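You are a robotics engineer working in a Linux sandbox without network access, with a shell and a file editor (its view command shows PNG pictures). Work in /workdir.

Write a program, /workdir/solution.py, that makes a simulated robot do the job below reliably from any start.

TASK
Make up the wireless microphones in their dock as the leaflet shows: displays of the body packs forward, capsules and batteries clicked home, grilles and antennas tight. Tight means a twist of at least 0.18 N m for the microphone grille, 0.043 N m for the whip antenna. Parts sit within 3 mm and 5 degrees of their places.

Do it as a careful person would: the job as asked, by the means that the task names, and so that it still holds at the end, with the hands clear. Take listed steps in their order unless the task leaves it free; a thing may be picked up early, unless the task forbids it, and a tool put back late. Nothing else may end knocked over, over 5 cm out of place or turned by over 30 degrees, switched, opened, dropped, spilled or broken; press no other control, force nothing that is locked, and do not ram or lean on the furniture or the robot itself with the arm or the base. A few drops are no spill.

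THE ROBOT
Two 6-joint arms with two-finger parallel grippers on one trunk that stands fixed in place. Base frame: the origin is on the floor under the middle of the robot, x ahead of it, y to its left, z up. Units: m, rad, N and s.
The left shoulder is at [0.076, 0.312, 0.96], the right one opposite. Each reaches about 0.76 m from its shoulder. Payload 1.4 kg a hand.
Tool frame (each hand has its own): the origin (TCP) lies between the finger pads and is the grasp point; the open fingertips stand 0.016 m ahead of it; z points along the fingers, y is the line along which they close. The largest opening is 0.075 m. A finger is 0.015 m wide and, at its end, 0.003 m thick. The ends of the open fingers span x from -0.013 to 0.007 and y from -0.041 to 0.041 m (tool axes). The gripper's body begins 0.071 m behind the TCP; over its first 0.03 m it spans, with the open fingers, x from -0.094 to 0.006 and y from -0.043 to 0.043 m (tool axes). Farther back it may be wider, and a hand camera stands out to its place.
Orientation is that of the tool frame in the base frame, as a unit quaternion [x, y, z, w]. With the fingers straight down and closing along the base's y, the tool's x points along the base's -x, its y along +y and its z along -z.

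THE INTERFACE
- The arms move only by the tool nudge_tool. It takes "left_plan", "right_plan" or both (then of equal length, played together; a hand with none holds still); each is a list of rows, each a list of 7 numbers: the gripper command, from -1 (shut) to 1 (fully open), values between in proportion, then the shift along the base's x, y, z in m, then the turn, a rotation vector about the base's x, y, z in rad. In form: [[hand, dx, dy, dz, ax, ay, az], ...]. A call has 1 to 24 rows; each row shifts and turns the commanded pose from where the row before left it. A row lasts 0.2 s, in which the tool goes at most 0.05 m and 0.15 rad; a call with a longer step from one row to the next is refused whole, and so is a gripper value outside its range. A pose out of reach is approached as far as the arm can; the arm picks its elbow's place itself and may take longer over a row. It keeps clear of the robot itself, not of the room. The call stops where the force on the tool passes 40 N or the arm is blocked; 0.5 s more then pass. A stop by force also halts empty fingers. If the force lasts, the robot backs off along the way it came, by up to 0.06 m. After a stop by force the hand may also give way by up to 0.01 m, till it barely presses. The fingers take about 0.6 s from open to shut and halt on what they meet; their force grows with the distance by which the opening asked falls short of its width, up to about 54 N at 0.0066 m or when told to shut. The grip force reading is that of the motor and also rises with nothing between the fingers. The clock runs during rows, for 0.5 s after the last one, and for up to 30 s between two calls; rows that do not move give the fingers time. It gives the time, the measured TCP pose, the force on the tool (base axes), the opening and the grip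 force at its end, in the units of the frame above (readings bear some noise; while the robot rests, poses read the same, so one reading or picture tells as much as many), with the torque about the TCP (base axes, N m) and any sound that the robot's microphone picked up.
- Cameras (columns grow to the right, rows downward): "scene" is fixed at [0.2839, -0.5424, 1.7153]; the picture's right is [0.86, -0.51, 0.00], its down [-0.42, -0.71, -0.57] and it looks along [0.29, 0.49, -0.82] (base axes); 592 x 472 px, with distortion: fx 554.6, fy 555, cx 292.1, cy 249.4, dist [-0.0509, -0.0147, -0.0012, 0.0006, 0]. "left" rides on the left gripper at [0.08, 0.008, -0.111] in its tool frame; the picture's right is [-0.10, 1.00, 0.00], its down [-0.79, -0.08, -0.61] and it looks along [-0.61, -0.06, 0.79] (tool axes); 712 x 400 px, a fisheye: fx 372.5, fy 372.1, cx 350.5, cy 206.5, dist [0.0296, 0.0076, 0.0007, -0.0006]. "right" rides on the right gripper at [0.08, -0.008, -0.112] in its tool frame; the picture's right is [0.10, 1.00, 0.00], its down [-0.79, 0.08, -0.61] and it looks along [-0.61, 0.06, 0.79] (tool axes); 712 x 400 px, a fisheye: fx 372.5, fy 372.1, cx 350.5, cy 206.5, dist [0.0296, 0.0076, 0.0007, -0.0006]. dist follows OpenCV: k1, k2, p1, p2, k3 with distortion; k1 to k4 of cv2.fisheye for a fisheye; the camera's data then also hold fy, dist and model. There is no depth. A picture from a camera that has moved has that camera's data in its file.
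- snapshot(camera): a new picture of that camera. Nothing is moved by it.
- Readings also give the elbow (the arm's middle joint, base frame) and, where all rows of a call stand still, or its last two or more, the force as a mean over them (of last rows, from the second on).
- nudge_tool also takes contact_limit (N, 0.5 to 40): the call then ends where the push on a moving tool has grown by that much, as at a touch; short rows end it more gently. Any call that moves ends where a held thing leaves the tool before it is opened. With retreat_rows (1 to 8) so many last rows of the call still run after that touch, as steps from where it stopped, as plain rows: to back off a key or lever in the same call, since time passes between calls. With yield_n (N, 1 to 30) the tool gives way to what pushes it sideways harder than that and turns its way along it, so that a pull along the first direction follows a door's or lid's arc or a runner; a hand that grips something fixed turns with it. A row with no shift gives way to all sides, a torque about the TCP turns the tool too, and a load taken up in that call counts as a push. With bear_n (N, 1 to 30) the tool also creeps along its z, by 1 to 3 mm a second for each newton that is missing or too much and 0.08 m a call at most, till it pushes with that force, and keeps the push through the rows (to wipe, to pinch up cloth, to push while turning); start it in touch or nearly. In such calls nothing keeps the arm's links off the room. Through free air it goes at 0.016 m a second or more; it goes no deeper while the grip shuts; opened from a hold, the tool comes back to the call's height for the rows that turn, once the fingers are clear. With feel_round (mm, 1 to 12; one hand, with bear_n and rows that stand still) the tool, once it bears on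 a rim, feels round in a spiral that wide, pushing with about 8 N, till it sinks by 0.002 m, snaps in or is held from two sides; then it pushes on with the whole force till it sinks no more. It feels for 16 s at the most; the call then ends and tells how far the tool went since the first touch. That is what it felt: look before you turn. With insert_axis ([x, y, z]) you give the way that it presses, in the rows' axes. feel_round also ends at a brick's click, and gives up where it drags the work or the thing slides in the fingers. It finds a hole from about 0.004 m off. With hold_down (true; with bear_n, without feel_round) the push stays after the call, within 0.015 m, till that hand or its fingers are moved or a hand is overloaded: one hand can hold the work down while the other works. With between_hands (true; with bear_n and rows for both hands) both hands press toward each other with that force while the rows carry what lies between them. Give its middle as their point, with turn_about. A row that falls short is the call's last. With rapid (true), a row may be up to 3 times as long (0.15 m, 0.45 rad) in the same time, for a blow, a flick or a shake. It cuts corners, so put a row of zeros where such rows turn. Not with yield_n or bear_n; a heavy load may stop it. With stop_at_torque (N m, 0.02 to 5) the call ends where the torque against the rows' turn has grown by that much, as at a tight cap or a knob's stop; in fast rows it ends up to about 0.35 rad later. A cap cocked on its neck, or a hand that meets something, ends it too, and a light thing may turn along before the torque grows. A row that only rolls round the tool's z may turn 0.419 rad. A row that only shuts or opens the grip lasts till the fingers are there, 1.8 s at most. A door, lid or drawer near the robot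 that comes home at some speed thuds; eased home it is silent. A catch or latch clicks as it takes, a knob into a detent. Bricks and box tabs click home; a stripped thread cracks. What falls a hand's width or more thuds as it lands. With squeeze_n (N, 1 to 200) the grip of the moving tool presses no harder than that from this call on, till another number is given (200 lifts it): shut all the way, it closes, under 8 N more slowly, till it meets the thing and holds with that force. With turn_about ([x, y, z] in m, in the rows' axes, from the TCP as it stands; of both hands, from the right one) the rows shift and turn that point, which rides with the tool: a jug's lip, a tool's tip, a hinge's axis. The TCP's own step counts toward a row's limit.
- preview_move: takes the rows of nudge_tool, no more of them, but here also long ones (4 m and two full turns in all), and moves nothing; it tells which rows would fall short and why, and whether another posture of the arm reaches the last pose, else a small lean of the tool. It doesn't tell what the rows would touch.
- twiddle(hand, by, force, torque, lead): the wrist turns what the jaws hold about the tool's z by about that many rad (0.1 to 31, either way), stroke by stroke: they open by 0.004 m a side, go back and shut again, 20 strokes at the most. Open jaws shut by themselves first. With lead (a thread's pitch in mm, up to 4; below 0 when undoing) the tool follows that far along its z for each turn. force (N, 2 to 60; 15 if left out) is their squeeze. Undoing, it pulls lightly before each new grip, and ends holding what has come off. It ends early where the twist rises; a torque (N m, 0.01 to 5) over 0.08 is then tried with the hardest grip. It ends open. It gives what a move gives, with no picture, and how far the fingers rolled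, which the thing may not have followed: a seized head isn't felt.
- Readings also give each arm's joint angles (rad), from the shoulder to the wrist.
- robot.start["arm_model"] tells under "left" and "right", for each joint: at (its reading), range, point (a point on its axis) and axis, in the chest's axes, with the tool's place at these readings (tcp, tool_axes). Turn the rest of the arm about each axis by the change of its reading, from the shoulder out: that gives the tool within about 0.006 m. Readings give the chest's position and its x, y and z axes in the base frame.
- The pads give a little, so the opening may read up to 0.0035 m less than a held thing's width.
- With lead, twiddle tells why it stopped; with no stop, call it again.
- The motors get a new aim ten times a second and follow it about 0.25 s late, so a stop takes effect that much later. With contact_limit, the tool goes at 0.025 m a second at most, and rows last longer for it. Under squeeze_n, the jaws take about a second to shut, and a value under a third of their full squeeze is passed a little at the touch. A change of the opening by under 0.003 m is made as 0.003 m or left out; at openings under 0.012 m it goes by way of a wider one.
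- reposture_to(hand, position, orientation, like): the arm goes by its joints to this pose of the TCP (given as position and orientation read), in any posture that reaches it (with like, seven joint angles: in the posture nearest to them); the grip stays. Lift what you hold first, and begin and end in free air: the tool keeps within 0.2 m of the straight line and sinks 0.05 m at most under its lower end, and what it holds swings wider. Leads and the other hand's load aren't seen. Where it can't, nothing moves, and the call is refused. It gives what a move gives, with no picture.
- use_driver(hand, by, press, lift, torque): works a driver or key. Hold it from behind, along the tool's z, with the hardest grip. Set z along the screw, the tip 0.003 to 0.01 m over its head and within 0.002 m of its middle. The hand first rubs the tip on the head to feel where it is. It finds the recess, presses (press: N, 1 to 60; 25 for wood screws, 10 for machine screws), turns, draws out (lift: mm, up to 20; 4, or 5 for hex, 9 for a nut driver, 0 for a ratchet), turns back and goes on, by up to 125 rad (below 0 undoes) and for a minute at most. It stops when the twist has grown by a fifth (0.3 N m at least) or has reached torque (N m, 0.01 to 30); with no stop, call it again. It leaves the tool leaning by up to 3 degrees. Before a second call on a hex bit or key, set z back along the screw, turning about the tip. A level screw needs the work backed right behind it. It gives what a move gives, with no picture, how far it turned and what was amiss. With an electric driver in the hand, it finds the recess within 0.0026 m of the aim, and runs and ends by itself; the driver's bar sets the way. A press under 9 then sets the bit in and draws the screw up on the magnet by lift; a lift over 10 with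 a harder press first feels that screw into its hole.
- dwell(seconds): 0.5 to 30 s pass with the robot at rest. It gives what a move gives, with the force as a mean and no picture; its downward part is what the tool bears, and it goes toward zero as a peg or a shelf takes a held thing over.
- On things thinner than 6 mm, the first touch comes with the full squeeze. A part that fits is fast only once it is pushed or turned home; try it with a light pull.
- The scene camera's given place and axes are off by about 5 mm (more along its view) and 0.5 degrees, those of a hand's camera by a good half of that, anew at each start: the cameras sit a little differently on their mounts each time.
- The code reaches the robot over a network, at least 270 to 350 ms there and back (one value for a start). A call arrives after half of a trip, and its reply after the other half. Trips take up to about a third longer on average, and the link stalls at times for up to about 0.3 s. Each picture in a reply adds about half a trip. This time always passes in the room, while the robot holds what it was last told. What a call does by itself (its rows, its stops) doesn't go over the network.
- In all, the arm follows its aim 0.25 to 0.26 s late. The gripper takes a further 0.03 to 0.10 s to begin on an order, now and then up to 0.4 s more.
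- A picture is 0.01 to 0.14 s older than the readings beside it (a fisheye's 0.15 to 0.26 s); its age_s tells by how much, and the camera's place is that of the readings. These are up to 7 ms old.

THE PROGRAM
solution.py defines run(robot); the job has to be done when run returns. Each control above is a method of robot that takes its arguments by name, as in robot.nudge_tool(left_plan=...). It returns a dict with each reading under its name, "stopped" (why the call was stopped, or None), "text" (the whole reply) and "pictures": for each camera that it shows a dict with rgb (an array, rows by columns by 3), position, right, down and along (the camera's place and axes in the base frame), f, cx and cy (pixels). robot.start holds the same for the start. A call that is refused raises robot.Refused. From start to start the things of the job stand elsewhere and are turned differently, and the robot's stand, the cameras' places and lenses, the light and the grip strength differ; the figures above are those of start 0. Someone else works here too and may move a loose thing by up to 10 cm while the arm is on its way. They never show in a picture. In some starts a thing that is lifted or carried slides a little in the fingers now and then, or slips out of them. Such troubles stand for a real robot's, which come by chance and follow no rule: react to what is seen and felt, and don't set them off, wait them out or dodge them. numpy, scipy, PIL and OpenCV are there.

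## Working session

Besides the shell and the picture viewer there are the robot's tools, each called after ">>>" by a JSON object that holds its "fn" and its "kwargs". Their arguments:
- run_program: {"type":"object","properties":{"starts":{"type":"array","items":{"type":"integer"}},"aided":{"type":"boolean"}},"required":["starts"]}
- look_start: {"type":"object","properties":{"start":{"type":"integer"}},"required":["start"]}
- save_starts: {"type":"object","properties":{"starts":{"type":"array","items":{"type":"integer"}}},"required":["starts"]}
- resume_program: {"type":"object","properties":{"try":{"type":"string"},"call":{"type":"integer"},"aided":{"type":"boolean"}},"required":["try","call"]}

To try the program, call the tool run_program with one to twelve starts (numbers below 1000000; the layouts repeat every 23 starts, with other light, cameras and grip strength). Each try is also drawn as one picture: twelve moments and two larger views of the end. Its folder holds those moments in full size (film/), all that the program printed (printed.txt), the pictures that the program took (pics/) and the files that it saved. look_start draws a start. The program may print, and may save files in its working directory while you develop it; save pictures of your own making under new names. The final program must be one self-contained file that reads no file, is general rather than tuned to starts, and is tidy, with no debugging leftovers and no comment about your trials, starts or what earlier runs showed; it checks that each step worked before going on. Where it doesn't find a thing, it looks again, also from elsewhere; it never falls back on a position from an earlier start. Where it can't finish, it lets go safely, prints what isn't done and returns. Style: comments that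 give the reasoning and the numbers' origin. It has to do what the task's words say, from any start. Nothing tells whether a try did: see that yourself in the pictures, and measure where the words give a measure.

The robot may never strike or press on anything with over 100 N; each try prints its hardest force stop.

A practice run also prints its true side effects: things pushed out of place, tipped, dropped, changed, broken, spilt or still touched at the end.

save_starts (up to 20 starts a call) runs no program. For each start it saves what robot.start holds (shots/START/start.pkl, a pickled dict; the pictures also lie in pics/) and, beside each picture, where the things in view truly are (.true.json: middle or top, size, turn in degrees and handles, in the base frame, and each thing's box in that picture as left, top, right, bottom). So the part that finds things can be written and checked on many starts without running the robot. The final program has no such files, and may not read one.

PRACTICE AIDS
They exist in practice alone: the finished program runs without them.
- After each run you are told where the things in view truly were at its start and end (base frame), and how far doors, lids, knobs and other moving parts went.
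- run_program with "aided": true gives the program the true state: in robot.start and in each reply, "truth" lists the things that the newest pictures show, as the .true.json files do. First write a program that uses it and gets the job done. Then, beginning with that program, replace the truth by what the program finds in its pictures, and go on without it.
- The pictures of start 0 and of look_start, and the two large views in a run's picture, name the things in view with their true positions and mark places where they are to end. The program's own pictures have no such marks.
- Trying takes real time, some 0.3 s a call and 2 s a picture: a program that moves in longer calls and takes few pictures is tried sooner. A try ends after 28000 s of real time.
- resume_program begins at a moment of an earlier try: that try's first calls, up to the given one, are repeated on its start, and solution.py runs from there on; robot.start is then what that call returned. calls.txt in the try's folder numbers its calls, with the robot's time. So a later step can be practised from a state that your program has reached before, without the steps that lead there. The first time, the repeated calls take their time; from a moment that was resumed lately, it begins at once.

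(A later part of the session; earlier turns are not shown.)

```bash
cd /workdir && cat src/e_world.py dev/aided.py dev/full.py dev/offline.py dev/t12.py dev/build.sh
```

```text
# ----------------------------------------------------------------------------
# The world: what lies where, as seen, and how much room a posture leaves
# ----------------------------------------------------------------------------
# The robot's shelf, column and mast, measured in the scene pictures.
TRUNK = Shape('trunk', [brick((-80, 160), (-470, 470), (850, 900), HAND_COLOUR), tube(90, 0, 860, HAND_COLOUR),
                        tube(35, 900, 1500, HAND_COLOUR, at=(-20, 0))])
# The leaflet is an A3 card that leans back by 28 degrees on a prop; its face looks along -y.
LEAFLET = Shape('leaflet', [Solid([(x, y, z) for x in (-210, 210) for y, z in ((0, 0), (140, 263), (193, 0))],
                                  (205, 200, 190), creases=True, tapered=True)])

RESTING = spread_of((1.0, 1.0, 0.05), (0.05, 0.05, 1.0))  # on the table: free only to slide and turn
SLACK = spread_of(0.15, 0.25)


class Thing(Frame):
    def __init__(self, world, shape, T, spread):
        super().__init__(world.estimate, None, T, spread, shape)
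        self.name, self.seat = shape.name, None
        self.freedom, self.pivot = RESTING, None

    def rest_on(self, parent, local, freedom, pivot=None):
        """Set the pose, with the spread by which the thing can move there."""
        self.freedom, self.pivot = freedom, pivot
        self.put(parent, local, freedom, pivot)

    def shake(self, share):
        self.loosen(share * self.freedom, self.pivot)

    def rides_on(self, frame):
        return self.parent is frame or (isinstance(self.parent, Thing) and self.parent.rides_on(frame))

    @property
    def middle(self):
        return place(self.T, self.shape.centre)


class World:
    def __init__(self, robot):
        self.robot, self.estimate = robot, Estimate()
        self.arms = [Arm(robot, side, self.estimate) for side in BASE]
        self.arms[0].partner, self.arms[1].partner = self.arms[::-1]
        self.things, self.clutter, self.rng = [], [], np.random.default_rng(0)
        self.fingers = {arm: [Frame(self.estimate, arm, np.eye(4), spread_of(0.2, 0.1), f) for f in FINGERS]
                        for arm in self.arms}

    def all(self, shape):
        return [thing for thing in self.things if thing.shape is shape]

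    def snap(self, arm):
        picture = self.robot.snapshot(camera=arm.side)['pictures'][arm.side]
        arm.set_read(camera_pose(picture) @ inverse(arm.mount))  # the same reading with more digits
        return View(picture, arm.camera.T)

    def in_view(self, view, thing):
        corners = thing.shape.centre + thing.shape.size / 2 * np.array([[0, 0, 0], *np.eye(3), *-np.eye(3)])
        return view.shows(view.project(place(thing.T, corners))).any()

    def look(self, arm, view=None):
        """Take a picture and fit the estimate to it. Gives (edge length, share found) for each thing in view.

        A thing that fits poorly may have been nudged or caught on a wrong edge, so it gets a second try with
        more play. Whatever still isn't where it should be is left out, and the rest fitted again.
        """
        view, estimate = view or self.snap(arm), self.estimate
        for frame, sign in zip(self.fingers[arm], (-1, 1)):
            frame.put(arm, shift(0, sign * arm.width / 2, 0), spread_of((0.2, 0.6, 0.2), 0.1))
        frames = [thing for thing in self.things if self.in_view(view, thing)]
        for thing in frames:
            thing.shake(0.12)
        frames += self.fingers[arm]
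        screens = arm.bodies()[:1] + arm.partner.bodies()
        start, seen, retried = estimate.x.copy(), {}, False
        while frames:
            cov, length, agreed = fit_edges(view, arm.camera, frames, screens, SLACK)
            seen.update(zip(frames, zip(length, agreed)))
            poor = [f for f in frames if isinstance(f, Thing) and seen[f][0] > 15 and seen[f][1] < 0.6]
            wrong = [f for f in frames if seen[f][0] > 0 and seen[f][1] < 0.45]
            if not wrong and (retried or not poor):
                estimate.cov = cov
                break
            estimate.x = start.copy()
            if poor and not retried:
                for thing in poor:
                    thing.shake(2.5)
            else:
                screens += [(f.shape, f.T) for f in wrong]
                frames = [f for f in frames if f not in wrong]
            retried = True
        view.T = arm.camera.T
        self.view, self.seen = view, seen
        return seen

    def room(self, arm, q, opening, loaded=False, instead=None, low=False, partner=None):
        """The least distance between arm and surroundings at each posture of a stack.

        With `loaded`, what the hand holds has to stay clear too; `instead` maps things to the poses that
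        they will have by then, or to None; `partner` is the other arm's posture and opening by then.
        With `low`, nearness to the table counts less: fingertips that brush it do no harm.
        """
        T, instead = arm.tool(q), instead or {}
        opening = np.broadcast_to(opening, len(q))[:, None, None] / 2 * np.array([0, 1, 0])
        carried = [t for t in self.things if t.rides_on(arm)]
        rigid = np.vstack([PALM_SKIN] + [place(inverse(arm.T) @ t.T, t.shape.skin) for t in carried if loaded])
        hand = np.concatenate([FINGER_SKINS[0] - opening, FINGER_SKINS[1] + opening, rigid + 0 * opening], 1)
        centres, radii = arm.balls(q)
        # Far from the TCP the skin's points lie wider apart and the pose is less sure.
        thick = np.r_[np.clip(0.06 * np.linalg.norm(hand[0], axis=1) - 0.001, 0, 0.005), radii]
        points = np.concatenate([hand @ T[:, :3, :3].swapaxes(1, 2) + T[:, None, :3, 3], centres], 1)
        far = 0.03
        distance = points[..., 2] - TABLE_Z - thick
        distance = np.minimum((distance - 0.7 * MM) * 3 if low else distance, far)
        bodies = [(t.shape, instead.get(t, t.T)) for t in self.things if t not in carried]
        partner = partner or (arm.partner.q, arm.partner.width)
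        bodies += arm.partner.bodies(*partner) + self.clutter + [(TRUNK, np.eye(4))]
        reach = thick + far
        for shape, at in bodies:
            if at is None:
                continue
            middle, half = place(at, shape.centre), np.abs(at[:3, :3]) @ shape.size / 2
            near = np.abs(points[..., 2] - middle[2]) < half[2] + reach
            if shape is TRUNK:
                near[:, -4:] = False  # the upper arm stands on it
            for axis in (0, 1):
                near &= np.abs(points[..., axis] - middle[axis]) < half[axis] + reach
            if near.any():
                apart = shape.distance(place(inverse(at), points[near])) - thick[np.nonzero(near)[1]]
                distance[near] = np.minimum(distance[near], apart)
        theirs, their_radii = arm.partner.balls(partner[0])
        sparse = np.r_[np.arange(0, hand.shape[1], 8), hand.shape[1] + np.arange(len(radii))]
        apart = np.linalg.norm(points[:, sparse, None] - theirs, axis=-1) - their_radii - thick[sparse, None]
        return np.minimum(distance.min(1), apart.min((1, 2)) - 0.005)

    def ways_out(self, arm, q):
        """Straight moves of the tool from a posture that don't take it nearer to anything, the roomiest first."""
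        T, ways = arm.tool(q), []
        here = self.room(arm, q[None], arm.width, loaded=True)[0]
        back, inward = -T[:3, 2], unit((BASE[arm.side] - T[:3, 3]) * [1, 1, 0])
        for direction in (UP, back, inward, back + UP, inward + UP, np.cross(UP, inward), np.cross(inward, UP)):
            for length in (0.05, 0.1):
                path = arm.line(shift(length * unit(direction)) @ T, T)
                if joint_room(path).min() > 0.02:
                    room = self.room(arm, path, arm.width, loaded=True)
                    if room.min() > min(here - 0.002, 0.01):
                        ways.append((room[-1] + room.min() - 0.03 * length, list(path)))
        return [path for _, path in sorted(ways, key=lambda way: -way[0])]

    def link(self, arm, ends, margin, attempts):
        """Waypoints from one posture to another that keep a margin from everything, or None."""
        at_ends = self.room(arm, ends, arm.width, loaded=True)

        def clear(a, b):
            path = a + np.linspace(0, 1, int(np.abs(b - a).max() / 0.025) + 2)[:, None] * (b - a)
            # Near its ends a path can't be asked for more room than they have.
            away = np.abs(path[:, None] - ends).max(2)
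            wanted = np.minimum(margin, (at_ends - 0.002 + 0.08 * away).min(1))
            return all(np.all(self.room(arm, path[k::4], arm.width, loaded=True) >= wanted[k::4])
                       for k in (2, 0, 1, 3) if len(path) > k)

        def raised(q, lift, scatter):
            """Shoulder back and wrist up: the hand rises and comes nearer."""
            q = q + lift * np.array([0, -1.0, 0.35, 0, 0, 0]) + scatter * self.rng.normal(size=6)
            return np.clip(q, JOINT_LOW + 0.15, JOINT_HIGH - 0.15)

        if clear(*ends):
            return [ends[1]]
        for attempt in range(attempts):
            lift, scatter = (0.12 * (attempt + 1), 0) if attempt < 6 else (self.rng.uniform(0.05, 0.9), 0.008 * attempt)
            for vias in ([raised(ends.mean(0), lift, scatter)], [raised(q, lift, scatter) for q in ends]):
                stops = [ends[0], *vias, ends[1]]
                if all(clear(a, b) for a, b in zip(stops, stops[1:])):
                    return stops[1:]
        return None

    def route(self, arm, goal):
        """Waypoints in joint space from where the arm is to a goal, or None. Tight ends are left in a straight line."""
        start = arm.goal
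        direct = self.link(arm, np.array([start, goal]), 0.025, 6)
        if direct:
            return direct
        outs, ins = ([[q] + path for path in self.ways_out(arm, q)[:2] + [[]]] for q in (start, goal))
        for margin, attempts in ((0.025, 6), (0.02, 30), (0.008, 30)):
            for out, back in product(outs, ins):
                middle = self.link(arm, np.array([out[-1], back[-1]]), margin, attempts)
                if middle:
                    return out[1:] + middle + back[-2::-1]
        return None

    def viewpoints(self, arm, points, cost):
        """Postures from which the arm's camera sees all the points, the cheapest first.

        `cost` rates (azimuth of the camera from the points, its elevation, its distance).
        """
        azimuth, elevation, distance, aside, roll = (a.ravel() for a in np.meshgrid(
            np.arange(0, 360, 15) * DEG, np.array([5, 20, 35, 50, 65, 80]) * DEG, (0.13, 0.16, 0.2, 0.25, 0.31, 0.4),
            np.array([-25, 0, 25]) * DEG, np.array([-80, -40, 0, 40, 80]) * DEG))
        # The fingers fill the picture's lower half, so the points are put 14 degrees above its middle.
        cameras = (shift(np.mean(points, 0)) @ leaning(azimuth + np.pi, np.pi / 2 - elevation) @ shift(0, 0, -distance)
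                   @ rot_z(np.pi / 2 + roll) @ rot_y(aside) @ rot_x(-14 * DEG))
        q = arm.joints(cameras @ inverse(arm.camera.local))
        total = cost(azimuth, elevation, distance) + strain(q) + 0.5 * np.abs(aside)
        order = np.argsort(total)[:min(np.isfinite(total).sum(), 600)]
        centres, radii = arm.partner.balls(arm.partner.q)
        others = arm.partner.bodies() + self.clutter + [(t.shape, t.T) for t in self.things]
        for batch in (order[k:k + 30] for k in range(0, len(order), 30)):
            for k in batch[self.room(arm, q[batch], arm.width) > 0.02]:
                view = View(arm.lens, cameras[k])
                pixels, away = view.project(points), np.linalg.norm(points - view.eye, axis=1)
                depth = render(view, others + arm.bodies(q[k]), pixels)[0]
                sight = view.eye + np.linspace(0, 1, 30)[:, None, None] * (points - view.eye)
                if (view.shows(pixels, 25).all() and (depth > away - 0.035).all()
                        and (np.linalg.norm(sight[:, :, None] - centres, axis=-1) > radii).all()):
                    yield q[k]
def _survey(self):
    w = self.world; things_from_truth(w, w.robot.truth)
    for arm, s in zip(w.arms, (1, -1)):
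        for hd, r, z, t, roll in ((-0.5, 0.36, 0.97, 15, 0), (-0.55, 0.45, 0.96, 35, -0.5), (0.1, 0.42, 0.95, 25, -0.7), (-0.6, 0.54, 0.93, 50, 0.1)):
            T = shift(BASE[arm.side][0] + r * np.cos(hd), BASE[arm.side][1] + s * r * np.sin(hd), z) @ leaning(s * (hd + roll), t * DEG)
            if w.room(arm, arm.joints(T)[None], .075)[0] < .025: continue
            self.travel(arm, arm.joints(T)); v = w.snap(arm); things_from_truth(w, w.robot.truth); w.look(arm, v)
        self.park(arm)
Job.survey = _survey
def _loose(self, shape):
    w = self.world
    want = 1 + (shape in (HANDLE, CAPSULE, GRILLE, ANTENNA, BATTERY))
    stale = [t for t in w.all(shape) if t.seat is None and not t.parent]
    w.robot.snapshot(camera='scene')
    c = [t for t in w.robot.truth if TRUE_SHAPES.get(t['name']) is shape]
    for t in stale:
        if len(c) == want and min(np.linalg.norm(t.middle - x['centre']) for x in c) > .015: w.things.remove(t); print('stale', t.name)
    if len(w.all(shape)) < want: things_from_truth(w, c)
    return [t for t in w.all(shape) if t.seat is None]
Job.loose = _loose
World.forget = lambda self, thing: self.things.remove(thing)
def _spots(self, thing):
    grid = np.stack(np.meshgrid(np.arange(0.3, 0.62, 0.02), np.arange(-0.6, 0.61, 0.02), [TABLE_Z + 0.008]), -1).reshape(-1, 3)
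    free = np.min([t.shape.distance(place(inverse(t.T), grid)) for t in self.things if t is not thing], 0) - thing.shape.radius
    if not hasattr(self, 'hull'): self.hull = ConvexHull([t.middle[:2] for t in self.things]).equations
    inside = (grid[:, :2] @ self.hull[:, :2].T + self.hull[:, 2]).max(1) < 0.03 - thing.shape.radius
    grid, free = grid[(free > 0.015) & inside], free[(free > 0.015) & inside]
    if not len(grid): return []
    wanted = [(0.36, 0), (0.48, 0)] + [(x, s * y) for s in (1, -1) for x, y in ((0.36, 0.17), (0.34, 0.36), (0.48, 0.2), (0.46, 0.44), (0.58, 0.32))]
    picks = {np.argmin(np.linalg.norm(grid[:, :2] - w, axis=1) - 2 * np.minimum(free, 0.06)) for w in wanted}
    return grid[sorted(picks), :2]
World.free_spots = _spots
def run(robot):
    Job(Spy(robot)).work()
# offline world from a saved start
import sys,pickle,json,glob
sys.path[:0]=['dev']
def load(*extra):
    G={}
    src=''.join(open(f).read() for f in sorted(glob.glob('/workdir/src/[a-y]_*.py'))+['/workdir/dev/dbg.py',*extra])
    open('/tmp/all.py','w').write(src); exec(compile(src,'/tmp/all.py','exec'),G); G['World'].look=G['_look']; return G
class Fake:
    class Refused(Exception): pass
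    def __init__(s,n):
        s.start=pickle.load(open(f'/workdir/shots/{n}/start.pkl','rb'))
        s.truth=[t for c in ('scene','left','right') for t in json.load(open(f'/workdir/shots/{n}/pics/000_{c}.true.json'))['things']]
from offline import *
G=load(); globals().update(G)
import builtins; print=builtins.print
ims=[]
for n,c in ((0,'scene'),(4,'scene'),(12,'scene'),(10,'scene'),(0,'left'),(4,'right'),(12,'left'),(15,'right')):
    r=Fake(n); p=r.start['pictures'][c]; v=View(p,camera_pose(p)); g=white_balance(v); print(n,c,g)
    if g is None: g=np.ones(3)
    cv=Canvas(v,g)
    out=np.zeros(v.rgb.shape,np.uint8)+128
    names=[((55,55,62),(0,0,0)),((165,170,182),(170,170,255)),((225,222,218),(255,255,255)),((200,45,35),(255,0,0)),((45,100,210),(0,0,255)),(GOLD,(255,255,0)),((205,170,120),(255,160,80))]
    m=np.array([cv.misfit]+[misfit(cv.tints,tint(a)) for a,_ in names]); k=m.argmin(0)
    for i,(_,col) in enumerate(names): out[k==i+1]=col
    out[(k==0)&(cv.table<UNEXPLAINED)]=(0,160,0)
    ims.append(cv2.resize(np.hstack([np.clip(v.rgb*g,0,255).astype(np.uint8),out]),(900,330),interpolation=cv2.INTER_AREA))
cv2.imwrite('view/a.png',np.vstack([np.hstack(ims[i:i+2]) for i in range(0,8,2)])[...,::-1])
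#!/bin/sh
cd /workdir; cat src/[a-y]_*.py dev/dbg.py "$@" > solution.py; python3 -m py_compile solution.py
```

```bash
cd /workdir && cat dev/dbg.py dev/ed.py; ls runs | tail -50 | tr '\n' ' '; ls shots/0 shots/0/pics
```

```text
# ---------------- development helpers (not in the final program) ----------------
import pickle, time, os
np.set_printoptions(precision=1, suppress=True, linewidth=200)
TRUE_SHAPES = {'charging dock': DOCK, 'parts holder': HOLDER, 'microphone handle': HANDLE, 'red channel ring': RED_RING,
               'blue channel ring': BLUE_RING, 'microphone capsule': CAPSULE, 'microphone grille': GRILLE, 'whip antenna': ANTENNA,
               'slim battery': BATTERY, 'black body pack': BLACK_PACK, 'beige body pack': BEIGE_PACK, 'leaflet': LEAFLET}
def true_pose(t):
    shape = TRUE_SHAPES[t['name']]; yaw = t['yaw'] * DEG
    if shape is LEAFLET: return shift(*t['centre'][:2], TABLE_Z) @ rot_z(yaw) @ shift(0, -0.0965, 0)
    if t['tilt'] < 20:
        return shift(*t['centre'][:2], t['foot_top_z'][0]) @ rot_z(yaw) @ shift(-shape.centre[0], -shape.centre[1], 0)
    return resting(shape, RESTS[shape][0], t['centre'], yaw + {HANDLE: 90, CAPSULE: 0, BATTERY: -90, ANTENNA: 0}[shape] * DEG)
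def things_from_truth(world, truth):
    for t in truth:
        if t['name'] in TRUE_SHAPES and not any(x.shape is TRUE_SHAPES[t['name']] and np.linalg.norm(x.middle[:2] - t['centre'][:2]) < .02 + .1*(x.shape is LEAFLET) for x in world.things):
            world.things.append(Thing(world, TRUE_SHAPES[t['name']], true_pose(t), RESTING * [2, 2, 1, 1, 1, 2]))
def overlay(view, bodies, count, scale=2):
    im = cv2.resize(view.rgb, None, fx=scale, fy=scale, interpolation=cv2.INTER_CUBIC)
    e = Edges(view, bodies, range(count), 2.5)
    if len(e.owner):
        for u in (view.project(e.points(bodies)) + 0.5) * scale - 0.5:
            cv2.circle(im, (int(round(u[0] * 8)), int(round(u[1] * 8))), 5, (255, 255, 0), -1, cv2.LINE_8, 3)
    return im[::-1, ::-1] if view.fisheye else im
class Spy:
    """Wraps the robot: logs calls."""
    def __init__(s, robot): s.r = robot; s.start = robot.start; s.Refused = robot.Refused; s.n = 0; s.truth = robot.start.get('truth'); s.log = []; s.t = 0
    def __getattr__(s, name):
        def call(**kw):
            r = getattr(s.r, name)(**kw); s.n += 1
            s.truth = r.get('truth'); s.last = r
            if name == 'snapshot': s.picture = r['pictures'][kw['camera']]
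            s.log.append((name, kw, {k: v for k, v in r.items() if k != 'pictures'}))
            s.t = r.get('time', s.t)
            extra = [l for l in r['text'].split('\n') if not l.startswith(('time', 'left', 'right', 'chest', 'taken'))]
            if name != 'snapshot' and (r['stopped'] or any(w in r['text'] for w in ('sound', 'short', 'heard', 'click'))): print('   [%d] %s' % (s.n, ' | '.join(extra)[:400]))
            return r
        return call
LOOKS = [0]
_look = World.look
def look_logged(self, arm, view=None):
    t0 = time.process_time(); seen = _look(self, arm, view); LOOKS[0] += 1; k = LOOKS[0]; view = self.view
    bodies = [(t.shape, t.T) for t in self.things] + arm.bodies()[::-1] + arm.partner.bodies()
    os.makedirs('ov', exist_ok=True)
    cv2.imwrite('ov/%03d.jpg' % k, overlay(view, bodies, len(self.things) + 2)[..., ::-1])
    pickle.dump(dict(picture=self.robot.picture, T=view.T, bodies=[(s.name, T) for s, T in bodies], truth=self.robot.truth, width=arm.width, side=arm.side), open('ov/%03d.pkl' % k, 'wb'))
    bad = ['%s %.0f/%.2f' % (f.shape.name, n, a) for f, (n, a) in seen.items() if n > 8 and a < 0.6]
    print('   look %d [%d] %s %.1fs' % (k, self.robot.n, arm.side, time.process_time() - t0), 'poor:' + ', '.join(bad) if bad else '')
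    return seen
World.look = look_logged
def vs_truth(world, thing):
    c = [t for t in world.robot.truth or [] if TRUE_SHAPES.get(t['name']) is thing.shape]
    if not c: return 'no truth'
    t = min(c, key=lambda t: np.linalg.norm(t['centre'] - thing.middle))
    return 'true %s c=%s z=%s yaw %s tilt %s; est-true %s' % (thing.name, t['centre'], t['foot_top_z'], t['yaw'], t['tilt'], (thing.middle - t['centre']) * 1e3)
def _ids(robot):
    ids = {k: v for k, v in globals().items() if isinstance(v, (Shape, Grasps, Fit)) or (isinstance(v, type) and v.__module__ == Shape.__module__)}
    ids.update({'f0': FINGERS[0], 'f1': FINGERS[1], 'robot': robot}); ids.update({'fit%d' % i: f for i, f in enumerate(FITS.values())}); return ids
def checkpoint(robot, obj):
    back = {id(v): k for k, v in _ids(robot).items()}
    class P(pickle.Pickler):
        def persistent_id(s, o): return back.get(id(o))
    with open('ck%d.pkl' % robot.n, 'wb') as f: P(f).dump(obj)
    print('CHECKPOINT', robot.n)
def restore(robot, run, n):
    import glob; ids = _ids(robot)
    class U(pickle.Unpickler):
        def persistent_load(s, k): return ids[k]
    robot.n = n
    return U(open(glob.glob('/workdir/runs/%s*/ck%d.pkl' % (run, n))[0], 'rb')).load()
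def tr(world, *things):
    out = []
    for thing in things:
        c = [t for t in world.robot.truth or [] if TRUE_SHAPES.get(t['name']) is thing.shape]
        t = min(c, key=lambda t: np.linalg.norm(t['centre'] - thing.middle)) if c else None
        out.append('%s(%.0f %.0f %.0f y%.0f t%.0f)' % (thing.name[:6], *np.array(t['centre']) * 1e3, t['yaw'], t['tilt']) if t else '-')
    return ' '.join(out)
import builtins
_OUT = []
def print(*a, **k):
    if not _OUT: _OUT.append(open('dbg.txt', 'w', buffering=1) if '/runs/' in os.getcwd() or not os.path.exists('NOTES.md') else None)
    builtins.print(*a, file=_OUT[0])
MISS = []
_learn = Lag.learn
def learn_logged(self, q, lean, lag, travelled):
    MISS.append(np.r_[travelled, jacobian(self.side, q)[:3] @ (self.at(q, lean) - lag) * 1e3]); _learn(self, q, lean, lag, travelled)
Lag.learn = learn_logged
def lag_report(w):
    M = np.array(MISS)
    for lo, hi in ((0, .03), (.03, .3), (.3, 9)):
        m = M[(M[:, 0] >= lo) & (M[:, 0] < hi)]
        if len(m): print('moves %.2f-%.2f: n=%d rms' % (lo, hi, len(m)), np.sqrt((m[:, 1:] ** 2).mean(0)), 'max', np.abs(m[:, 1:]).max(0))
    for a in w.arms: print(a.side, a.lag.estimate.x[:24].reshape(4, 6) * 1e3)
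def edit(p,*pairs):
    p=p if p.startswith('/') else '/workdir/'+p
    s=open(p).read()
    for a,b in pairs:
        assert s.count(a)==1,(s.count(a),a)
        s=s.replace(a,b)
    open(p,'w').write(s)
def between(p,a,b,new):
    p=p if p.startswith('/') else '/workdir/'+p
    s=open(p).read(); i=s.index(a); j=s.index(b,i) if b else len(s)
    open(p,'w').write(s[:i]+new+s[j:])
002_start1 004_start0 005_start15 006_start15 007_start0 007_start17 008_start17 009_start17 010_start17 011_start17 012_start17 013_start17 014_start17 015_start17 016_start17 017_start17 018_start17 019_start17 020_start17 021_start17 022_start17 023_start21 024_start17 025_start17 026_start17 027_start17 028_start17 029_start17 030_start17 031_start17 032_start17 033_start17 034_start17 035_start17 036_start17 037_start17 038_start17 shots/0:
pics
start.pkl

shots/0/pics:
000_left.json
000_left.png
000_left.true.json
000_right.json
000_right.png
000_right.true.json
000_scene.json
000_scene.png
000_scene.true.json
```

```bash
cd /workdir && cat > dev/t13.py <<'E'
import cv2,numpy as np,sys
c=sys.argv[1]; ns=[int(a) for a in sys.argv[2:]]
ims=[cv2.putText(cv2.resize(cv2.imread(f'shots/{n}/pics/000_{c}.png'),None,fx=.55,fy=.55,interpolation=cv2.INTER_AREA),str(n),(5,20),0,.7,(0,0,255),2) for n in ns]
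while len(ims)%6: ims.append(ims[0]*0)
cv2.imwrite('view/a.png',np.vstack([np.hstack(ims[i:i+6]) for i in range(0,len(ims),6)]))
E
python3 dev/t13.py scene $(seq 0 22)
```

```text
(no output)
```

View /workdir/view/a.png

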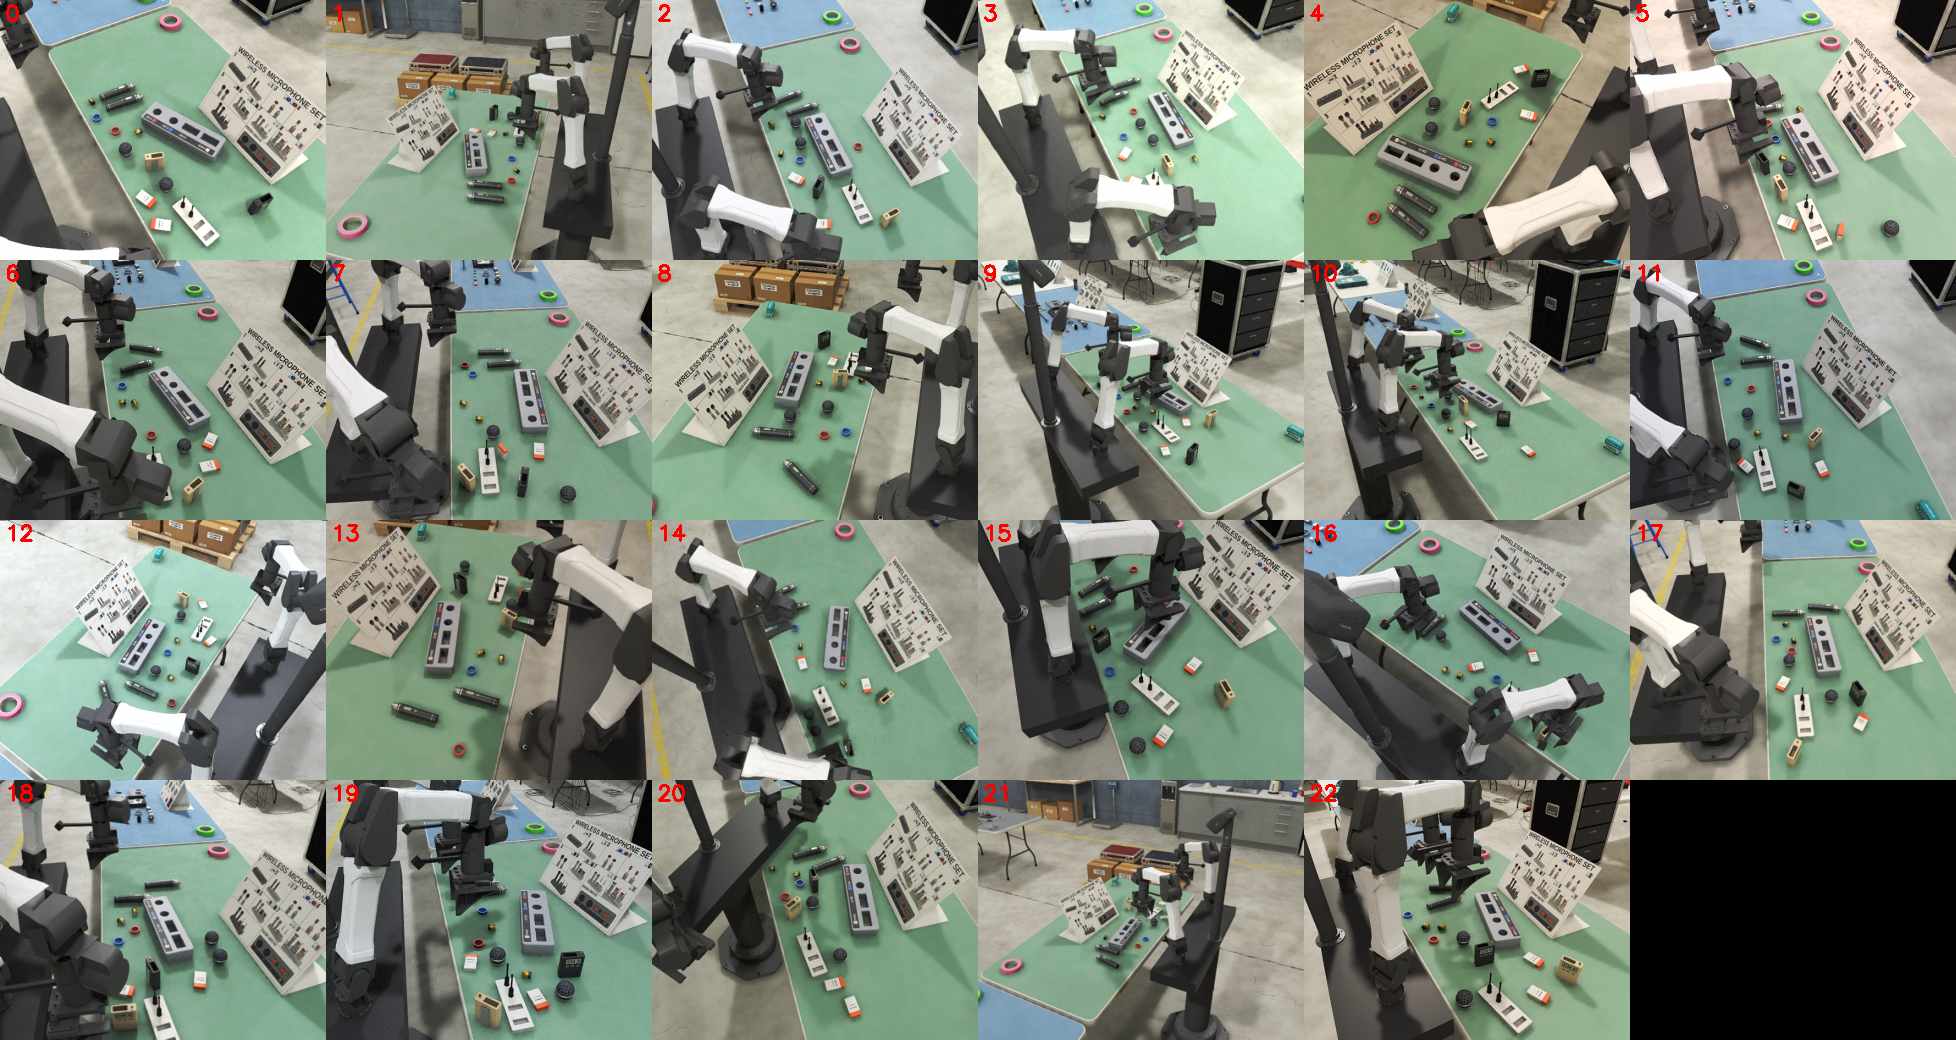

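```bash
cd /workdir && cat src/d_arm.py | head -270
```

```text
# ----------------------------------------------------------------------------
# An arm: where it truly is, and how to bring it to a true pose
# ----------------------------------------------------------------------------
WIDEST = 0.075
STIFFNESS = np.array([80.0, 80.0, 80.0, 10.0, 10.0, 10.0])  # N m / rad
HAND_MASS_AT = np.array([-0.04, 0.0, -0.11])
PLAY = spread_of(0.5, 0.1)  # what the arm's error model leaves unexplained


class Trouble(Exception):
    """A step didn't go as planned; look again and start it anew."""


def levers(side, q, at=HAND_MASS_AT):
    """The torque on each joint per newton that bears down at a point of the tool."""
    shoulder, elbow, pitch, wrist, tool = arm_frames(side, q)
    point = tool[..., :3, :3] @ at + tool[..., :3, 3]
    joints = ((shoulder, 1, 1), (elbow, 1, 1), (pitch, 1, 1), (wrist, 0, -1), (wrist, 2, 1))
    torques = [sign * np.sum(f[..., :3, axis] * np.cross(UP, point - f[..., :3, 3]), -1) for f, axis, sign in joints]
    return np.stack([0 * torques[0]] + torques, -1)


class Lag:
    """How far each joint comes to rest from its command (rad), learnt from every free move.

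    Weight that the motors don't allow for pulls it one way; friction, which grows with the load on the
    joint, holds it back either way. The first guesses come from moving each joint to and fro.
    """
    PASSING = np.array([1.0, 2.5, 2.5, 2.5, 1.5, 1.5]) * MM
    SCATTER = np.array([1.0, 2.5, 2.5, 3.0, 2.0, 2.0]) * MM  # joints stick and slip

    def __init__(self, side):
        self.side, self.estimate = side, Estimate()
        add = lambda spread, mean=0: self.estimate.add(np.array(spread) * MM, np.array(mean) * MM)
        self.fixed, self.droop = add([1, 5, 6, 4, 2, 1], [0, -5, 2, -1, 0, 0]), add([0, 15, 20, 40, 40, 40])
        self.rub = add([1, 2, 2, 2, 1.2, 1.2], [3.5, 6, 4, 4, 4, 4.5])
        self.rub_loaded = add([0, 5, 6, 15, 15, 10], [0, 18, 6, 20, 10, 0])
        self.passing, self.weight = self.estimate.add(self.PASSING), add([0])

    def rates(self, q, lean):
        H, lever = np.zeros((6, len(self.estimate.x))), levers(self.side, q)
        H[:, self.fixed] = H[:, self.passing] = np.eye(6)
        H[:, self.droop], H[:, self.rub], H[:, self.rub_loaded] = np.diag(lever), np.diag(lean), np.diag(lean * abs(lever))
        H[:, self.weight] = (jacobian(self.side, q)[2] / STIFFNESS)[:, None]
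        return H

    def at(self, q, lean):
        return self.rates(q, lean) @ self.estimate.x

    def learn(self, q, lean, lag, travelled):
        self.estimate.fade(self.passing, np.exp(-0.1 - travelled / 0.3), self.PASSING)
        self.estimate.observe(self.rates(q, lean), lag, self.SCATTER)

    def carry(self, newtons):
        self.estimate.reset(self.weight, [0.6 * newtons], newtons)


class Arm:
    """Also a frame of the estimate: the tool as it truly lies.

    The readings come from the motors. Against pictures, the true tool follows from them to about half a
    millimetre with a shifted and tilted base, an offset and some backlash in each joint, and a sag
    that grows with the torque on it. The means and spreads below are those found so; the filter
    learns the rest from each picture.
    """

    def __init__(self, robot, side, estimate):
        self.robot, self.side, self.estimate = robot, side, estimate
        self.base = Frame(estimate, None, shift(BASE[side]) @ rot_y(-0.015), spread_of((10, 6, 5), (0.3, 0.4, 0.4)))
        self.offset = estimate.add(np.array([10, 10, 10, 45, 40, 35]) * MM)
        self.backlash = estimate.add(np.full(6, 0.6 * MM), np.array([-2.1, -0.4, 0, 0, -1.0, -0.8]) * MM)
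        self.sag = estimate.add(np.array([0, 8, 15, 25, 30, 5]) * MM, np.array([0, 23, 0, 60, 105, 0]) * MM)
        self.tip = estimate.add(spread_of(1.0, 0.2))
        self.play = estimate.add(PLAY)
        self.lean, self.lag = np.zeros(6), Lag(side)
        self.grip, self.load, self.q, self.partner, self.heard = 1.0, None, None, None, ''
        self.take(robot.start)
        self.home = self.goal = self.command = self.q
        self.aim, self.aim_unsure = self.read, False
        self.lens = robot.start['pictures'][side]
        self.mount = inverse(self.read) @ camera_pose(self.lens)
        self.camera = Frame(estimate, self, self.mount, spread_of(2.5, 0.35))

    def take(self, reply):
        """Note the readings of a reply."""
        side = self.side
        angles, mirror = reply[side + '_joint angles'], 1 if side == 'left' else -1
        self.angles = np.array([-mirror * angles[0], angles[1], angles[3], angles[4],
                                mirror * (angles[5] - np.pi / 2), -mirror * angles[6]])
        self.width = reply[side + '_width']
        self.force = np.array(reply[side + '_contact_force'])
        self.torque = np.array(reply[side + '_wrist_torque'])
        self.set_read(pose(Rotation.from_quat(reply[side + '_orientation']).as_matrix(), reply[side + '_position']))

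    def set_read(self, read):
        """Joint angles from both kinds of reading: the pose alone fixes a stretched elbow poorly."""
        J = jacobian(self.side, self.angles)
        weight = np.array([1 / 0.1] * 3 + [1 / 0.5] * 3) ** 2
        miss = gap(read, tool_at(self.side, self.angles))
        q = self.angles + np.linalg.solve(J.T @ (J * weight[:, None]) + np.eye(6) / 2.0 ** 2, J.T @ (weight * miss))
        if self.q is not None:
            self.estimate.fade(self.play, np.exp(-np.linalg.norm(q - self.q) / 0.4), PLAY)
        self.read, self.q = read, q

    def bend(self, q):
        x = self.estimate.x
        return x[self.offset] + x[self.backlash] * self.lean + x[self.sag] * levers(self.side, q)

    def ends(self):
        x = self.estimate.x
        return self.base.T @ shift(-BASE[self.side]), small_move(x[self.tip] + x[self.play])

    def tool(self, q):
        """The true tool pose at these joint readings."""
        base, tip = self.ends()
        return base @ tool_at(self.side, q + self.bend(q)) @ tip

    def joints(self, T):
        """The joint readings at which the tool truly has this pose."""
        base, tip = self.ends()
        q = joints_for(self.side, inverse(base) @ T @ inverse(tip))
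        stretched = q[..., 2] < ELBOW_BEND
        q = q - self.bend(q)
        q[..., 2] -= stretched
        return q

    @property
    def T(self):
        return self.tool(self.q)

    def rates(self):
        T = self.T
        J = adjoint(np.eye(3), T[:3, 3]) @ jacobian(self.side, self.q)
        A = self.base.rates()
        A[:, self.offset], A[:, self.backlash], A[:, self.sag] = J, J * self.lean, J * levers(self.side, self.q)
        A[:, self.tip] = A[:, self.play] = adjoint(T[:3, :3], T[:3, 3])
        return A

    def row_to(self, command):
        """Rows that bring the robot's aim to these joint angles."""
        self.command = np.clip(command, JOINT_LOW + 0.004, JOINT_HIGH - 0.004)
        target = tool_at(self.side, self.command)
        step, self.aim = gap(target, self.aim), target
        parts = int(max(np.linalg.norm(step[:3]) / 0.049, np.linalg.norm(step[3:]) / 0.149)) + 1
        return [[self.grip, *(step / parts)]] * parts

    def jacobian_at(self, point, q=None):
        """How a point that rides with the tool shifts for each joint."""
        q = self.q if q is None else q
        J = jacobian(self.side, q)
        return J[:3] + np.cross(J[3:].T, point - self.tool(q)[:3, 3]).T

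    def rows(self, path, speed=1.0, push=None):
        """Rows that lead the joints along a path, each commanded ahead by its friction lag.

        `push` is (force, point) or one such for each waypoint: the joints are commanded so far beyond
        the path that their springs add up to just that force there, without a sideways share.
        """
        if joint_room(np.asarray(path)).min() < -0.02:
            raise Trouble('a pose is out of reach of the %s arm' % self.side)
        rows, at, turned_at = [], self.q, self.q.copy()
        threshold = np.array([1.0, 2.0, 3.0, 3.0, 2.0, 3.0]) * MM
        pushes = push if isinstance(push, list) else [push] * len(path)
        for q, push in zip(path, pushes):
            step = gap(tool_at(self.side, q), tool_at(self.side, at))
            count = max(np.linalg.norm(step[:3]) / 0.04, np.linalg.norm(step[3:]) / 0.12, np.abs(q - at).max() / 0.12)
            for k in np.linspace(0, 1, int(count / speed) + 2)[1:]:
                now = at + k * (q - at)
                flip = (np.abs(now - turned_at) > threshold) & (np.sign(now - turned_at) != self.lean)
                self.lean = np.where(flip, np.sign(now - turned_at), self.lean)
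                turned_at = np.where((now - turned_at) * self.lean > 0, now, turned_at)
                spring = 0 if push is None else push[0] @ self.jacobian_at(push[1], now) / STIFFNESS
                rows += self.row_to(now + self.lag.at(now, self.lean) + spring)
            at = q
        self.goal = at
        return rows

    def lose_aim(self):
        """The robot has changed its aim by itself. Take it to be what would hold the arm where it is."""
        self.goal, self.command = self.q, self.q + self.lag.at(self.q, self.lean)
        self.aim, self.aim_unsure = tool_at(self.side, self.command), True

    def play_rows(self, rows, **options):
        for first in range(0, len(rows), 24):
            reply = self.robot.nudge_tool(**{self.side + '_plan': rows[first:first + 24]}, **options)
            self.take(reply)
            self.partner.take(reply)
            self.heard += reply.get('heard') or ''
            if reply['stopped']:
                self.lose_aim()
                raise Trouble('the %s arm was stopped: %s' % (self.side, reply['stopped']))

    def follow(self, path, speed=1.0, push=None, free=True, rest=0):
        """Go along a path of joint readings. After a move in free air, learn from where it ended."""
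        start = self.q
        self.play_rows(self.rows(path, speed, push) + [[self.grip] + [0.0] * 6] * rest)
        if not free:
            return
        surprise = self.command - self.q - self.lag.at(self.q, self.lean)
        if self.aim_unsure:
            self.lose_aim()
            self.aim_unsure = False
        elif np.abs(surprise).max() > 0.06 or np.linalg.norm(jacobian(self.side, self.q)[:3] @ surprise) > 0.016:
            # Friction explains a third of that at most: the arm has met something, or the robot held it back.
            self.lose_aim()
            raise Trouble('the %s arm did not get where it was sent' % self.side)
        else:
            self.lag.learn(self.q, self.lean, self.command - self.q, np.linalg.norm(self.q - start))

    def allow_for_strain(self):
        """Under a light push, the links bend by a millimetre or two more than the motors read."""
        self.estimate.loosen(self.play, spread_of(1.0, 0.3))

    def trim(self, change):
        """Move only some joints. The others' commands stay, so friction holds them just where they are."""
        lean, self.lean = self.lean, np.where(change != 0, np.sign(change), self.lean)
        slack = self.lag.at(self.q, self.lean) - self.lag.at(self.q, lean)
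        half = self.row_to(self.command + slack)
        self.play_rows(half + self.row_to(self.command + change))
        self.goal = self.q

    def line(self, T, start=None):
        """Joint readings along a straight line of the tool to a true pose."""
        start = self.tool(self.goal) if start is None else start
        step = gap(T, start)
        count = int(max(np.linalg.norm(step[:3]) / 0.012, np.linalg.norm(step[3:]) / 0.06)) + 1
        return self.joints(np.array([moved(start, step * k / count) for k in range(1, count + 1)]))

    def go(self, T, speed=0.4, within=None, point=(0, 0, 0)):
        """Go straight to a true pose; then correct till a point of the tool is `within` that of its place."""
        self.follow(self.line(T), speed)
        for _ in range(4 if within else 0):
            miss = place(T, point) - place(self.T, point)
            if max(np.hypot(*miss[:2]), abs(miss[2])) < within and np.abs(gap(T, self.T)[3:]).max() < DEG:
                break
            self.follow([self.joints(T)])

    def open_to(self, width):
        self.grip = float(np.clip(2 * width / WIDEST - 1, -1, 1))
        self.play_rows([[self.grip] + [0.0] * 6])

    def shut(self, squeeze):
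        self.grip = -1.0
        self.play_rows([[self.grip] + [0.0] * 6] * 3, squeeze_n=squeeze)

    def bodies(self, q=None, width=None):
        """The hand as the cameras see it."""
        T, width = self.tool(self.q if q is None else q), self.width if width is None else width
        return [(PALM, T)] + [(shape, T @ shift(0, sign * width / 2, 0)) for shape, sign in zip(FINGERS, (-1, 1))]

    def balls(self, q):
        """Centres and radii of balls that enclose the camera, its strut, the gripper's motor and the links."""
        base, tip = self.ends()
        shoulder, elbow, pitch, wrist, tool = (base @ f for f in arm_frames(self.side, q + self.bend(q)))
        camera = self.mount[:3, 3]
        on_tool = [camera - 0.006 * self.mount[:3, 2]] + [(x, camera[1], -0.112) for x in (0.02, 0.04, 0.06)]
        on_tool += [(-0.044, 0, z) for z in (-0.11, -0.14)]
        centres = [place(tool @ tip, on_tool), place(wrist, [(0, 0, 0)]), place(pitch, [(0, 0, 0), (0, 0, 0.037)]),
                   place(elbow, [(0, 0, z) for z in np.linspace(0, FOREARM, 7)[:-1]]),
                   place(shoulder, [(0, 0, z) for z in np.linspace(0, UPPER_ARM, 5)[:-1]])]
        radii = [0.02] + [0.012] * 3 + [0.036] * 2 + [0.045] * 3 + [0.06] * 10
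        return np.concatenate(centres, -2), np.array(radii)
```

```bash
cd /workdir && cat > dev/t14.py <<'E'
from offline import *
import numpy as np, collections
P=collections.defaultdict(list)
for n in range(23):
    r=Fake(n); seen=set()
    for t in r.truth:
        k=(t['name'],tuple(np.round(t['centre'],2)))
        if k not in seen: seen.add(k); P[t['name']].append(t['centre'])
for k,v in P.items():
    v=np.array(v); print('%-22s n=%d x %.2f..%.2f y %.2f..%.2f'%(k,len(v),v[:,0].min(),v[:,0].max(),v[:,1].min(),v[:,1].max()))
for n in (0,1,4,15,20): s=Fake(n).start; print(s['left_position'],s['right_position'])
E
PYTHONPATH=dev python3 dev/t14.py
```

```text
charging dock          n=23 x 0.44..0.70 y -0.16..0.29
microphone handle      n=46 x 0.26..0.68 y 0.04..0.48
red channel ring       n=23 x 0.28..0.72 y -0.12..0.53
blue channel ring      n=23 x 0.21..0.51 y -0.27..0.25
black body pack        n=23 x 0.21..0.75 y -0.51..0.10
beige body pack        n=23 x 0.29..0.67 y -0.53..0.04
microphone capsule     n=46 x 0.18..0.64 y -0.28..0.33
microphone grille      n=46 x 0.20..0.69 y -0.55..0.22
whip antenna           n=46 x 0.29..0.59 y -0.42..-0.07
slim battery           n=46 x 0.29..0.74 y -0.59..0.04
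parts holder           n=22 x 0.32..0.55 y -0.44..-0.13
[0.2531, 0.4757, 0.9757] [0.2713, -0.4488, 0.9736]
[0.2631, 0.0692, 0.9752] [0.2387, -0.4882, 0.9746]
[0.2071, 0.5135, 0.9758] [0.2983, -0.4, 0.9734]
[0.2696, 0.0275, 0.9786] [0.3189, -0.2837, 1.0038]
[0.2965, 0.1529, 1.0234] [0.2791, -0.4436, 0.9726]
```

```bash
cd /workdir && cat > dev/t15.py <<'E'
from offline import *
G=load(); globals().update(G)
import builtins; print=builtins.print
w=World(Fake(0)); arm=w.arms[0]
grid=np.stack(np.meshgrid(np.arange(.15,.86,.025),np.arange(-.7,.701,.025),[TABLE_Z+.01],indexing='ij'),-1)[:,:,0]; shp=grid.shape[:2]; grid=grid.reshape(-1,3)
C=[]
for hd,r,z,t,roll in product((-40,-20,0,20),(.22,.28,.34,.40,.46),(1.04,1.08,1.12),(-25,-12,0,15,30),(-90,-60,-30,0,30,60)):
    T=shift(BASE['left'][0]+r*np.cos(hd*DEG),BASE['left'][1]+r*np.sin(hd*DEG),z)@leaning(hd*DEG,t*DEG)@rot_z(-roll*DEG)
    q=joints_for('left',T)
    if joint_room(q)<.2 or T[1,3]<.12 or w.room(arm,q[None],.075)[0]<.029: continue
    v=View(arm.lens,T@arm.mount); px=v.project(grid); d=np.linalg.norm(grid-v.eye,axis=1)
    ok=v.shows(px,25); dep=render(v,arm.bodies(q)+[(TRUNK,np.eye(4))],px)[0]; ok&=dep>d-.02
    ok=cv2.erode(ok.reshape(shp).astype(np.uint8),np.ones((2,2),np.uint8)).ravel()
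    C.append(((hd,r,z,t,roll),q,ok*np.minimum(.45/d,1.1)**2))
print(len(C))
Q=np.array([c[2] for c in C]); M=Q.reshape(-1,*shp)[:,:,::-1].reshape(len(Q),-1)
def val(ks):
    s=np.sort(np.vstack([Q[ks],M[ks]]),0)[::-1]; return (np.sqrt(s[0])+.5*np.sqrt(s[1])+.15*s[2]).mean()
for n in (2,3):
    ks=list(np.random.default_rng(0).integers(len(Q),size=n))
    for it in range(3):
        for i in range(n): ks[i]=max(range(len(Q)),key=lambda k:val(ks[:i]+[k]+ks[i+1:]))
    print(n,val(ks),[(C[k][0],np.round(C[k][1],2).tolist()) for k in ks])
    s=np.sort(np.vstack([Q[ks],M[ks]]),0)[::-1]
    for row in s[1].reshape(shp)[::-2]: print(''.join('%d'%min(9,v*8) for v in row[::-1]))
E
PYTHONPATH=dev python3 dev/t15.py; sed -n '/class Hands/,/def check_load/p' src/g_skills.py
```

```text
class Hands:
    def __init__(self, world):
        self.world = world

    def travel(self, arm, q):
        """Go to a posture by a clear way."""
        route = self.world.route(arm, q)
        if route is None:
            raise Trouble('no clear way for the %s arm' % arm.side)
        arm.follow(route)

    def park(self, arm):
        if np.abs(arm.goal - arm.home).max() > 0.1:
            self.travel(arm, arm.home)

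    def go_and_view(self, arm, points, cost):
        """Bring an arm's camera to where it sees the points."""
        for q in islice(self.world.viewpoints(arm, np.array(points), cost), 3):
            route = self.world.route(arm, q)
            if route:
                arm.follow(route)
                return True
        return False

    def call_witness(self, arm, points):
        """A camera judges distance poorly, so the free hand's looks on from the side. Gives the arms that look."""
        sight = points[0] - arm.camera.T[:3, 3]
        heading = np.arctan2(sight[1], sight[0])
        came = self.go_and_view(arm.partner, points, lambda azimuth, elevation, distance: (
            10 * distance + 3 * np.cos(azimuth - heading) ** 2 + 2 * np.abs(elevation - 20 * DEG)))
        return [arm.partner, arm] if came else [arm]

    def see(self, arm, thing):
        length, share = self.world.look(arm).get(thing, (0, 0))
        if length < 8 or share < 0.45:
            raise Trouble('the %s is not where it was thought to be' % thing.name)

    def check_load(self, arm):Traceback (most recent call last):
  File "/workdir/dev/t15.py", line 2, in <module>
    G=load(); globals().update(G)
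  File "/workdir/dev/offline.py", line 7, in load
    open('/tmp/all.py','w').write(src); exec(compile(src,'/tmp/all.py','exec'),G); G['World'].look=G['_look']; return G
                                        ~~~~^^^^^^^^^^^^^^^^^^^^^^^^^^^^^^^^^^^^^
  File "/tmp/all.py", line 4, in <module>
    import cv2
ModuleNotFoundError: No module named 'cv2'
```

```bash
cd /workdir && echo $PYTHONPATH; python3 dev/t15.py
```

```text
291
2 0.9247484218554348 [((20, 0.28, 1.04, 15, -60), [0.2, -0.09, 1.68, 1.29, 0.04, 0.91]), ((-40, 0.28, 1.04, 15, 0), [-0.7, -0.02, 1.59, 1.31, 0.0, 0.0])]
111111111111011122222222222222222222222221110111111111111
111111111111012223333322222222222223333322210111111111111
111111111111222233333333322222223333333332222111111111111
000011111122222344433333332222233333334443222221111110000
000000011222224444444443333333333344444444422222110000000
000000000002244555544444443040344444445555442200000000000
000000000000002355555544445555544445555553200000000000000
000000000011110003365444555565555444563300011110000000000
000000000011111200000455556666655554000002111110000000000
000000000000112222222255666777666552222222211000000000000
000000111111133334445556567787765655544433331111111000000
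000011111111112344445566555888555665544443211111111110000
000000000000012244455566655444556665554442210000000000000
000000000000000004455566655040556665554400000000000000000
000000000000000000455566000000000665554000000000000000000
3 1.1197267701564944 [((-40, 0.28, 1.04, 15, 30), [-0.62, -0.04, 1.62, 1.3, -0.02, -0.45]), ((-20, 0.34, 1.04, 15, -30), [-0.41, 0.2, 1.36, 1.32, 0.02, 0.46]), ((0, 0.28, 1.04, 15, 60), [0.15, -0.09, 1.68, 1.29, -0.04, -0.91])]
111121111223333333333333332222233333333333333322111121111
111122211112333333333333333323333333333333333211112221111
111112221112344444444444433343334444444444443211122211111
111111223322233444444444334444433444444444332223322111111
111111333333334445555534444444444435555544433333333111111
111111133334444444666345545555545543666444444433331111111
111111224444445555535445555565555544535555544444422111111
001112222445555566344666666666666666443665555544222211100
000000022555566634444477777676777774444436665555220000000
000000000256667344445555888777888555544443766652000000000
001112222223333333444455598888895554444333333322222211100
111111222233323333444455566777665554444333323332222111111
111111222223223333340000006777600000043333322322222111111
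111111222220003300000000000676000000000003300022222111111
111111122220000000000000000666000000000000000022221111111
```

```bash
cd /workdir && python3 - <<'E'
import sys; sys.path.insert(0,'dev')
from ed import *
between('dev/t15.py','for hd,r,z,t,roll in','    v=View(','''rng=np.random.default_rng(1); qs=np.round(rng.uniform([-.9,-.4,.8,.6,-1,-1.8],[.5,.6,1.9,1.35,1,1.8],(30000,6)),1)
Ts=tool_at('left',qs); cam=Ts@arm.mount
pts=np.concatenate([place(Ts,np.vstack([PALM_SKIN,FINGER_SKINS[0]-[0,.04,0],FINGER_SKINS[1]+[0,.04,0]])),cam[:,None,:3,3]],1)
ok=(pts[...,2].min(1)>1.03)&(pts[...,1].min(1)>.08)&(cam[:,2,2]<-.6)&(cam[:,2,3]<1.25)&(pts[...,0].min(1)>.2)
for q,T in list(zip(qs[ok],Ts[ok]))[:2500]:
    hd=r=z=t=roll=0
''')
edit('dev/t15.py',('ok*np.minimum(.45/d,1.1)**2','ok*np.minimum(.45/d,1.1)**2*np.sqrt((v.eye[2]-TABLE_Z)/d)'),('(C[k][0],np.round(C[k][1],2).tolist())','(np.round(C[k][1],2).tolist(),np.round((tool_at("left",C[k][1])@arm.mount)[:3,2:],2).T.tolist())'))
E
python3 dev/t15.py
```

```text
742
2 0.8563283132236835 [([-0.4, -0.2, 1.8, 1.2, 0.2, 1.8], [[-0.06, -0.42, -0.9], [0.37, 0.31, 1.18]]), ([0.3, 0.4, 1.1, 1.3, 0.4, 1.8], [[0.2, -0.18, -0.96], [0.43, 0.55, 1.22]])]
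000000000110000000000000000222000000000000000011000000000
000000001100000000000000002222200000000000000001100000000
000000011000000000000000022232220000000000000000110000000
000000100000000001220000223333322000022100000000001000000
000001000111111112220022333333333220022211111111000100000
000001111111111122200223333343333322002221111111111100000
000000000000000000000033334444433330000000000000000000000
000000000000000000400000000000000000004000000000000000000
000000000000000055400000000000000000004550000000000000000
000000000000000000000000004454400000000000000000000000000
000000000000000000000033344454443330000000000000000000000
000000000060000000000333344454443333000000000060000000000
000000066665000000000033344444443330000000000566660000000
000000005555550004000000334444433000000400055555500000000
000000000544444443000000033444330000000344444445000000000
3 1.0761169864057254 [([-0.4, -0.2, 1.8, 1.2, 0.2, 1.8], [[-0.06, -0.42, -0.9], [0.37, 0.31, 1.18]]), ([0.3, 0.4, 1.1, 1.3, 0.4, 1.8], [[0.2, -0.18, -0.96], [0.43, 0.55, 1.22]]), ([-0.6, 0.2, 1.6, 1.2, 0.8, 1.6], [[0.13, 0.08, -0.99], [0.41, 0.21, 1.2]])]
000000000110000011111122222232222221111110000011000000000
000000001100000111112222233333332222211111000001100000000
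000000011000011112222233333333333332222211110000110000000
000000100000111113332333444444444333233311111000001000000
000001000114554444432222333333333222234444455411000100000
000001111455555544400223333343333322004445555554111100000
000000044555655554466633334444433336664455556555440000000
000000445556665555777766600000006667777555566655544000000
000044445556666577887776665000566677788775666655544440000
033344400000000077888777604454406777888770000000004443330
333344445000600000077773344454443377770000006000544443333
233334445565660000000733344454443337000000066565544433332
233333466665560000000033344444443330000000065566664333332
223333345555550004000000334444433000000400055555543333322
022333334544455443000000033444330000000344554445433333220
```

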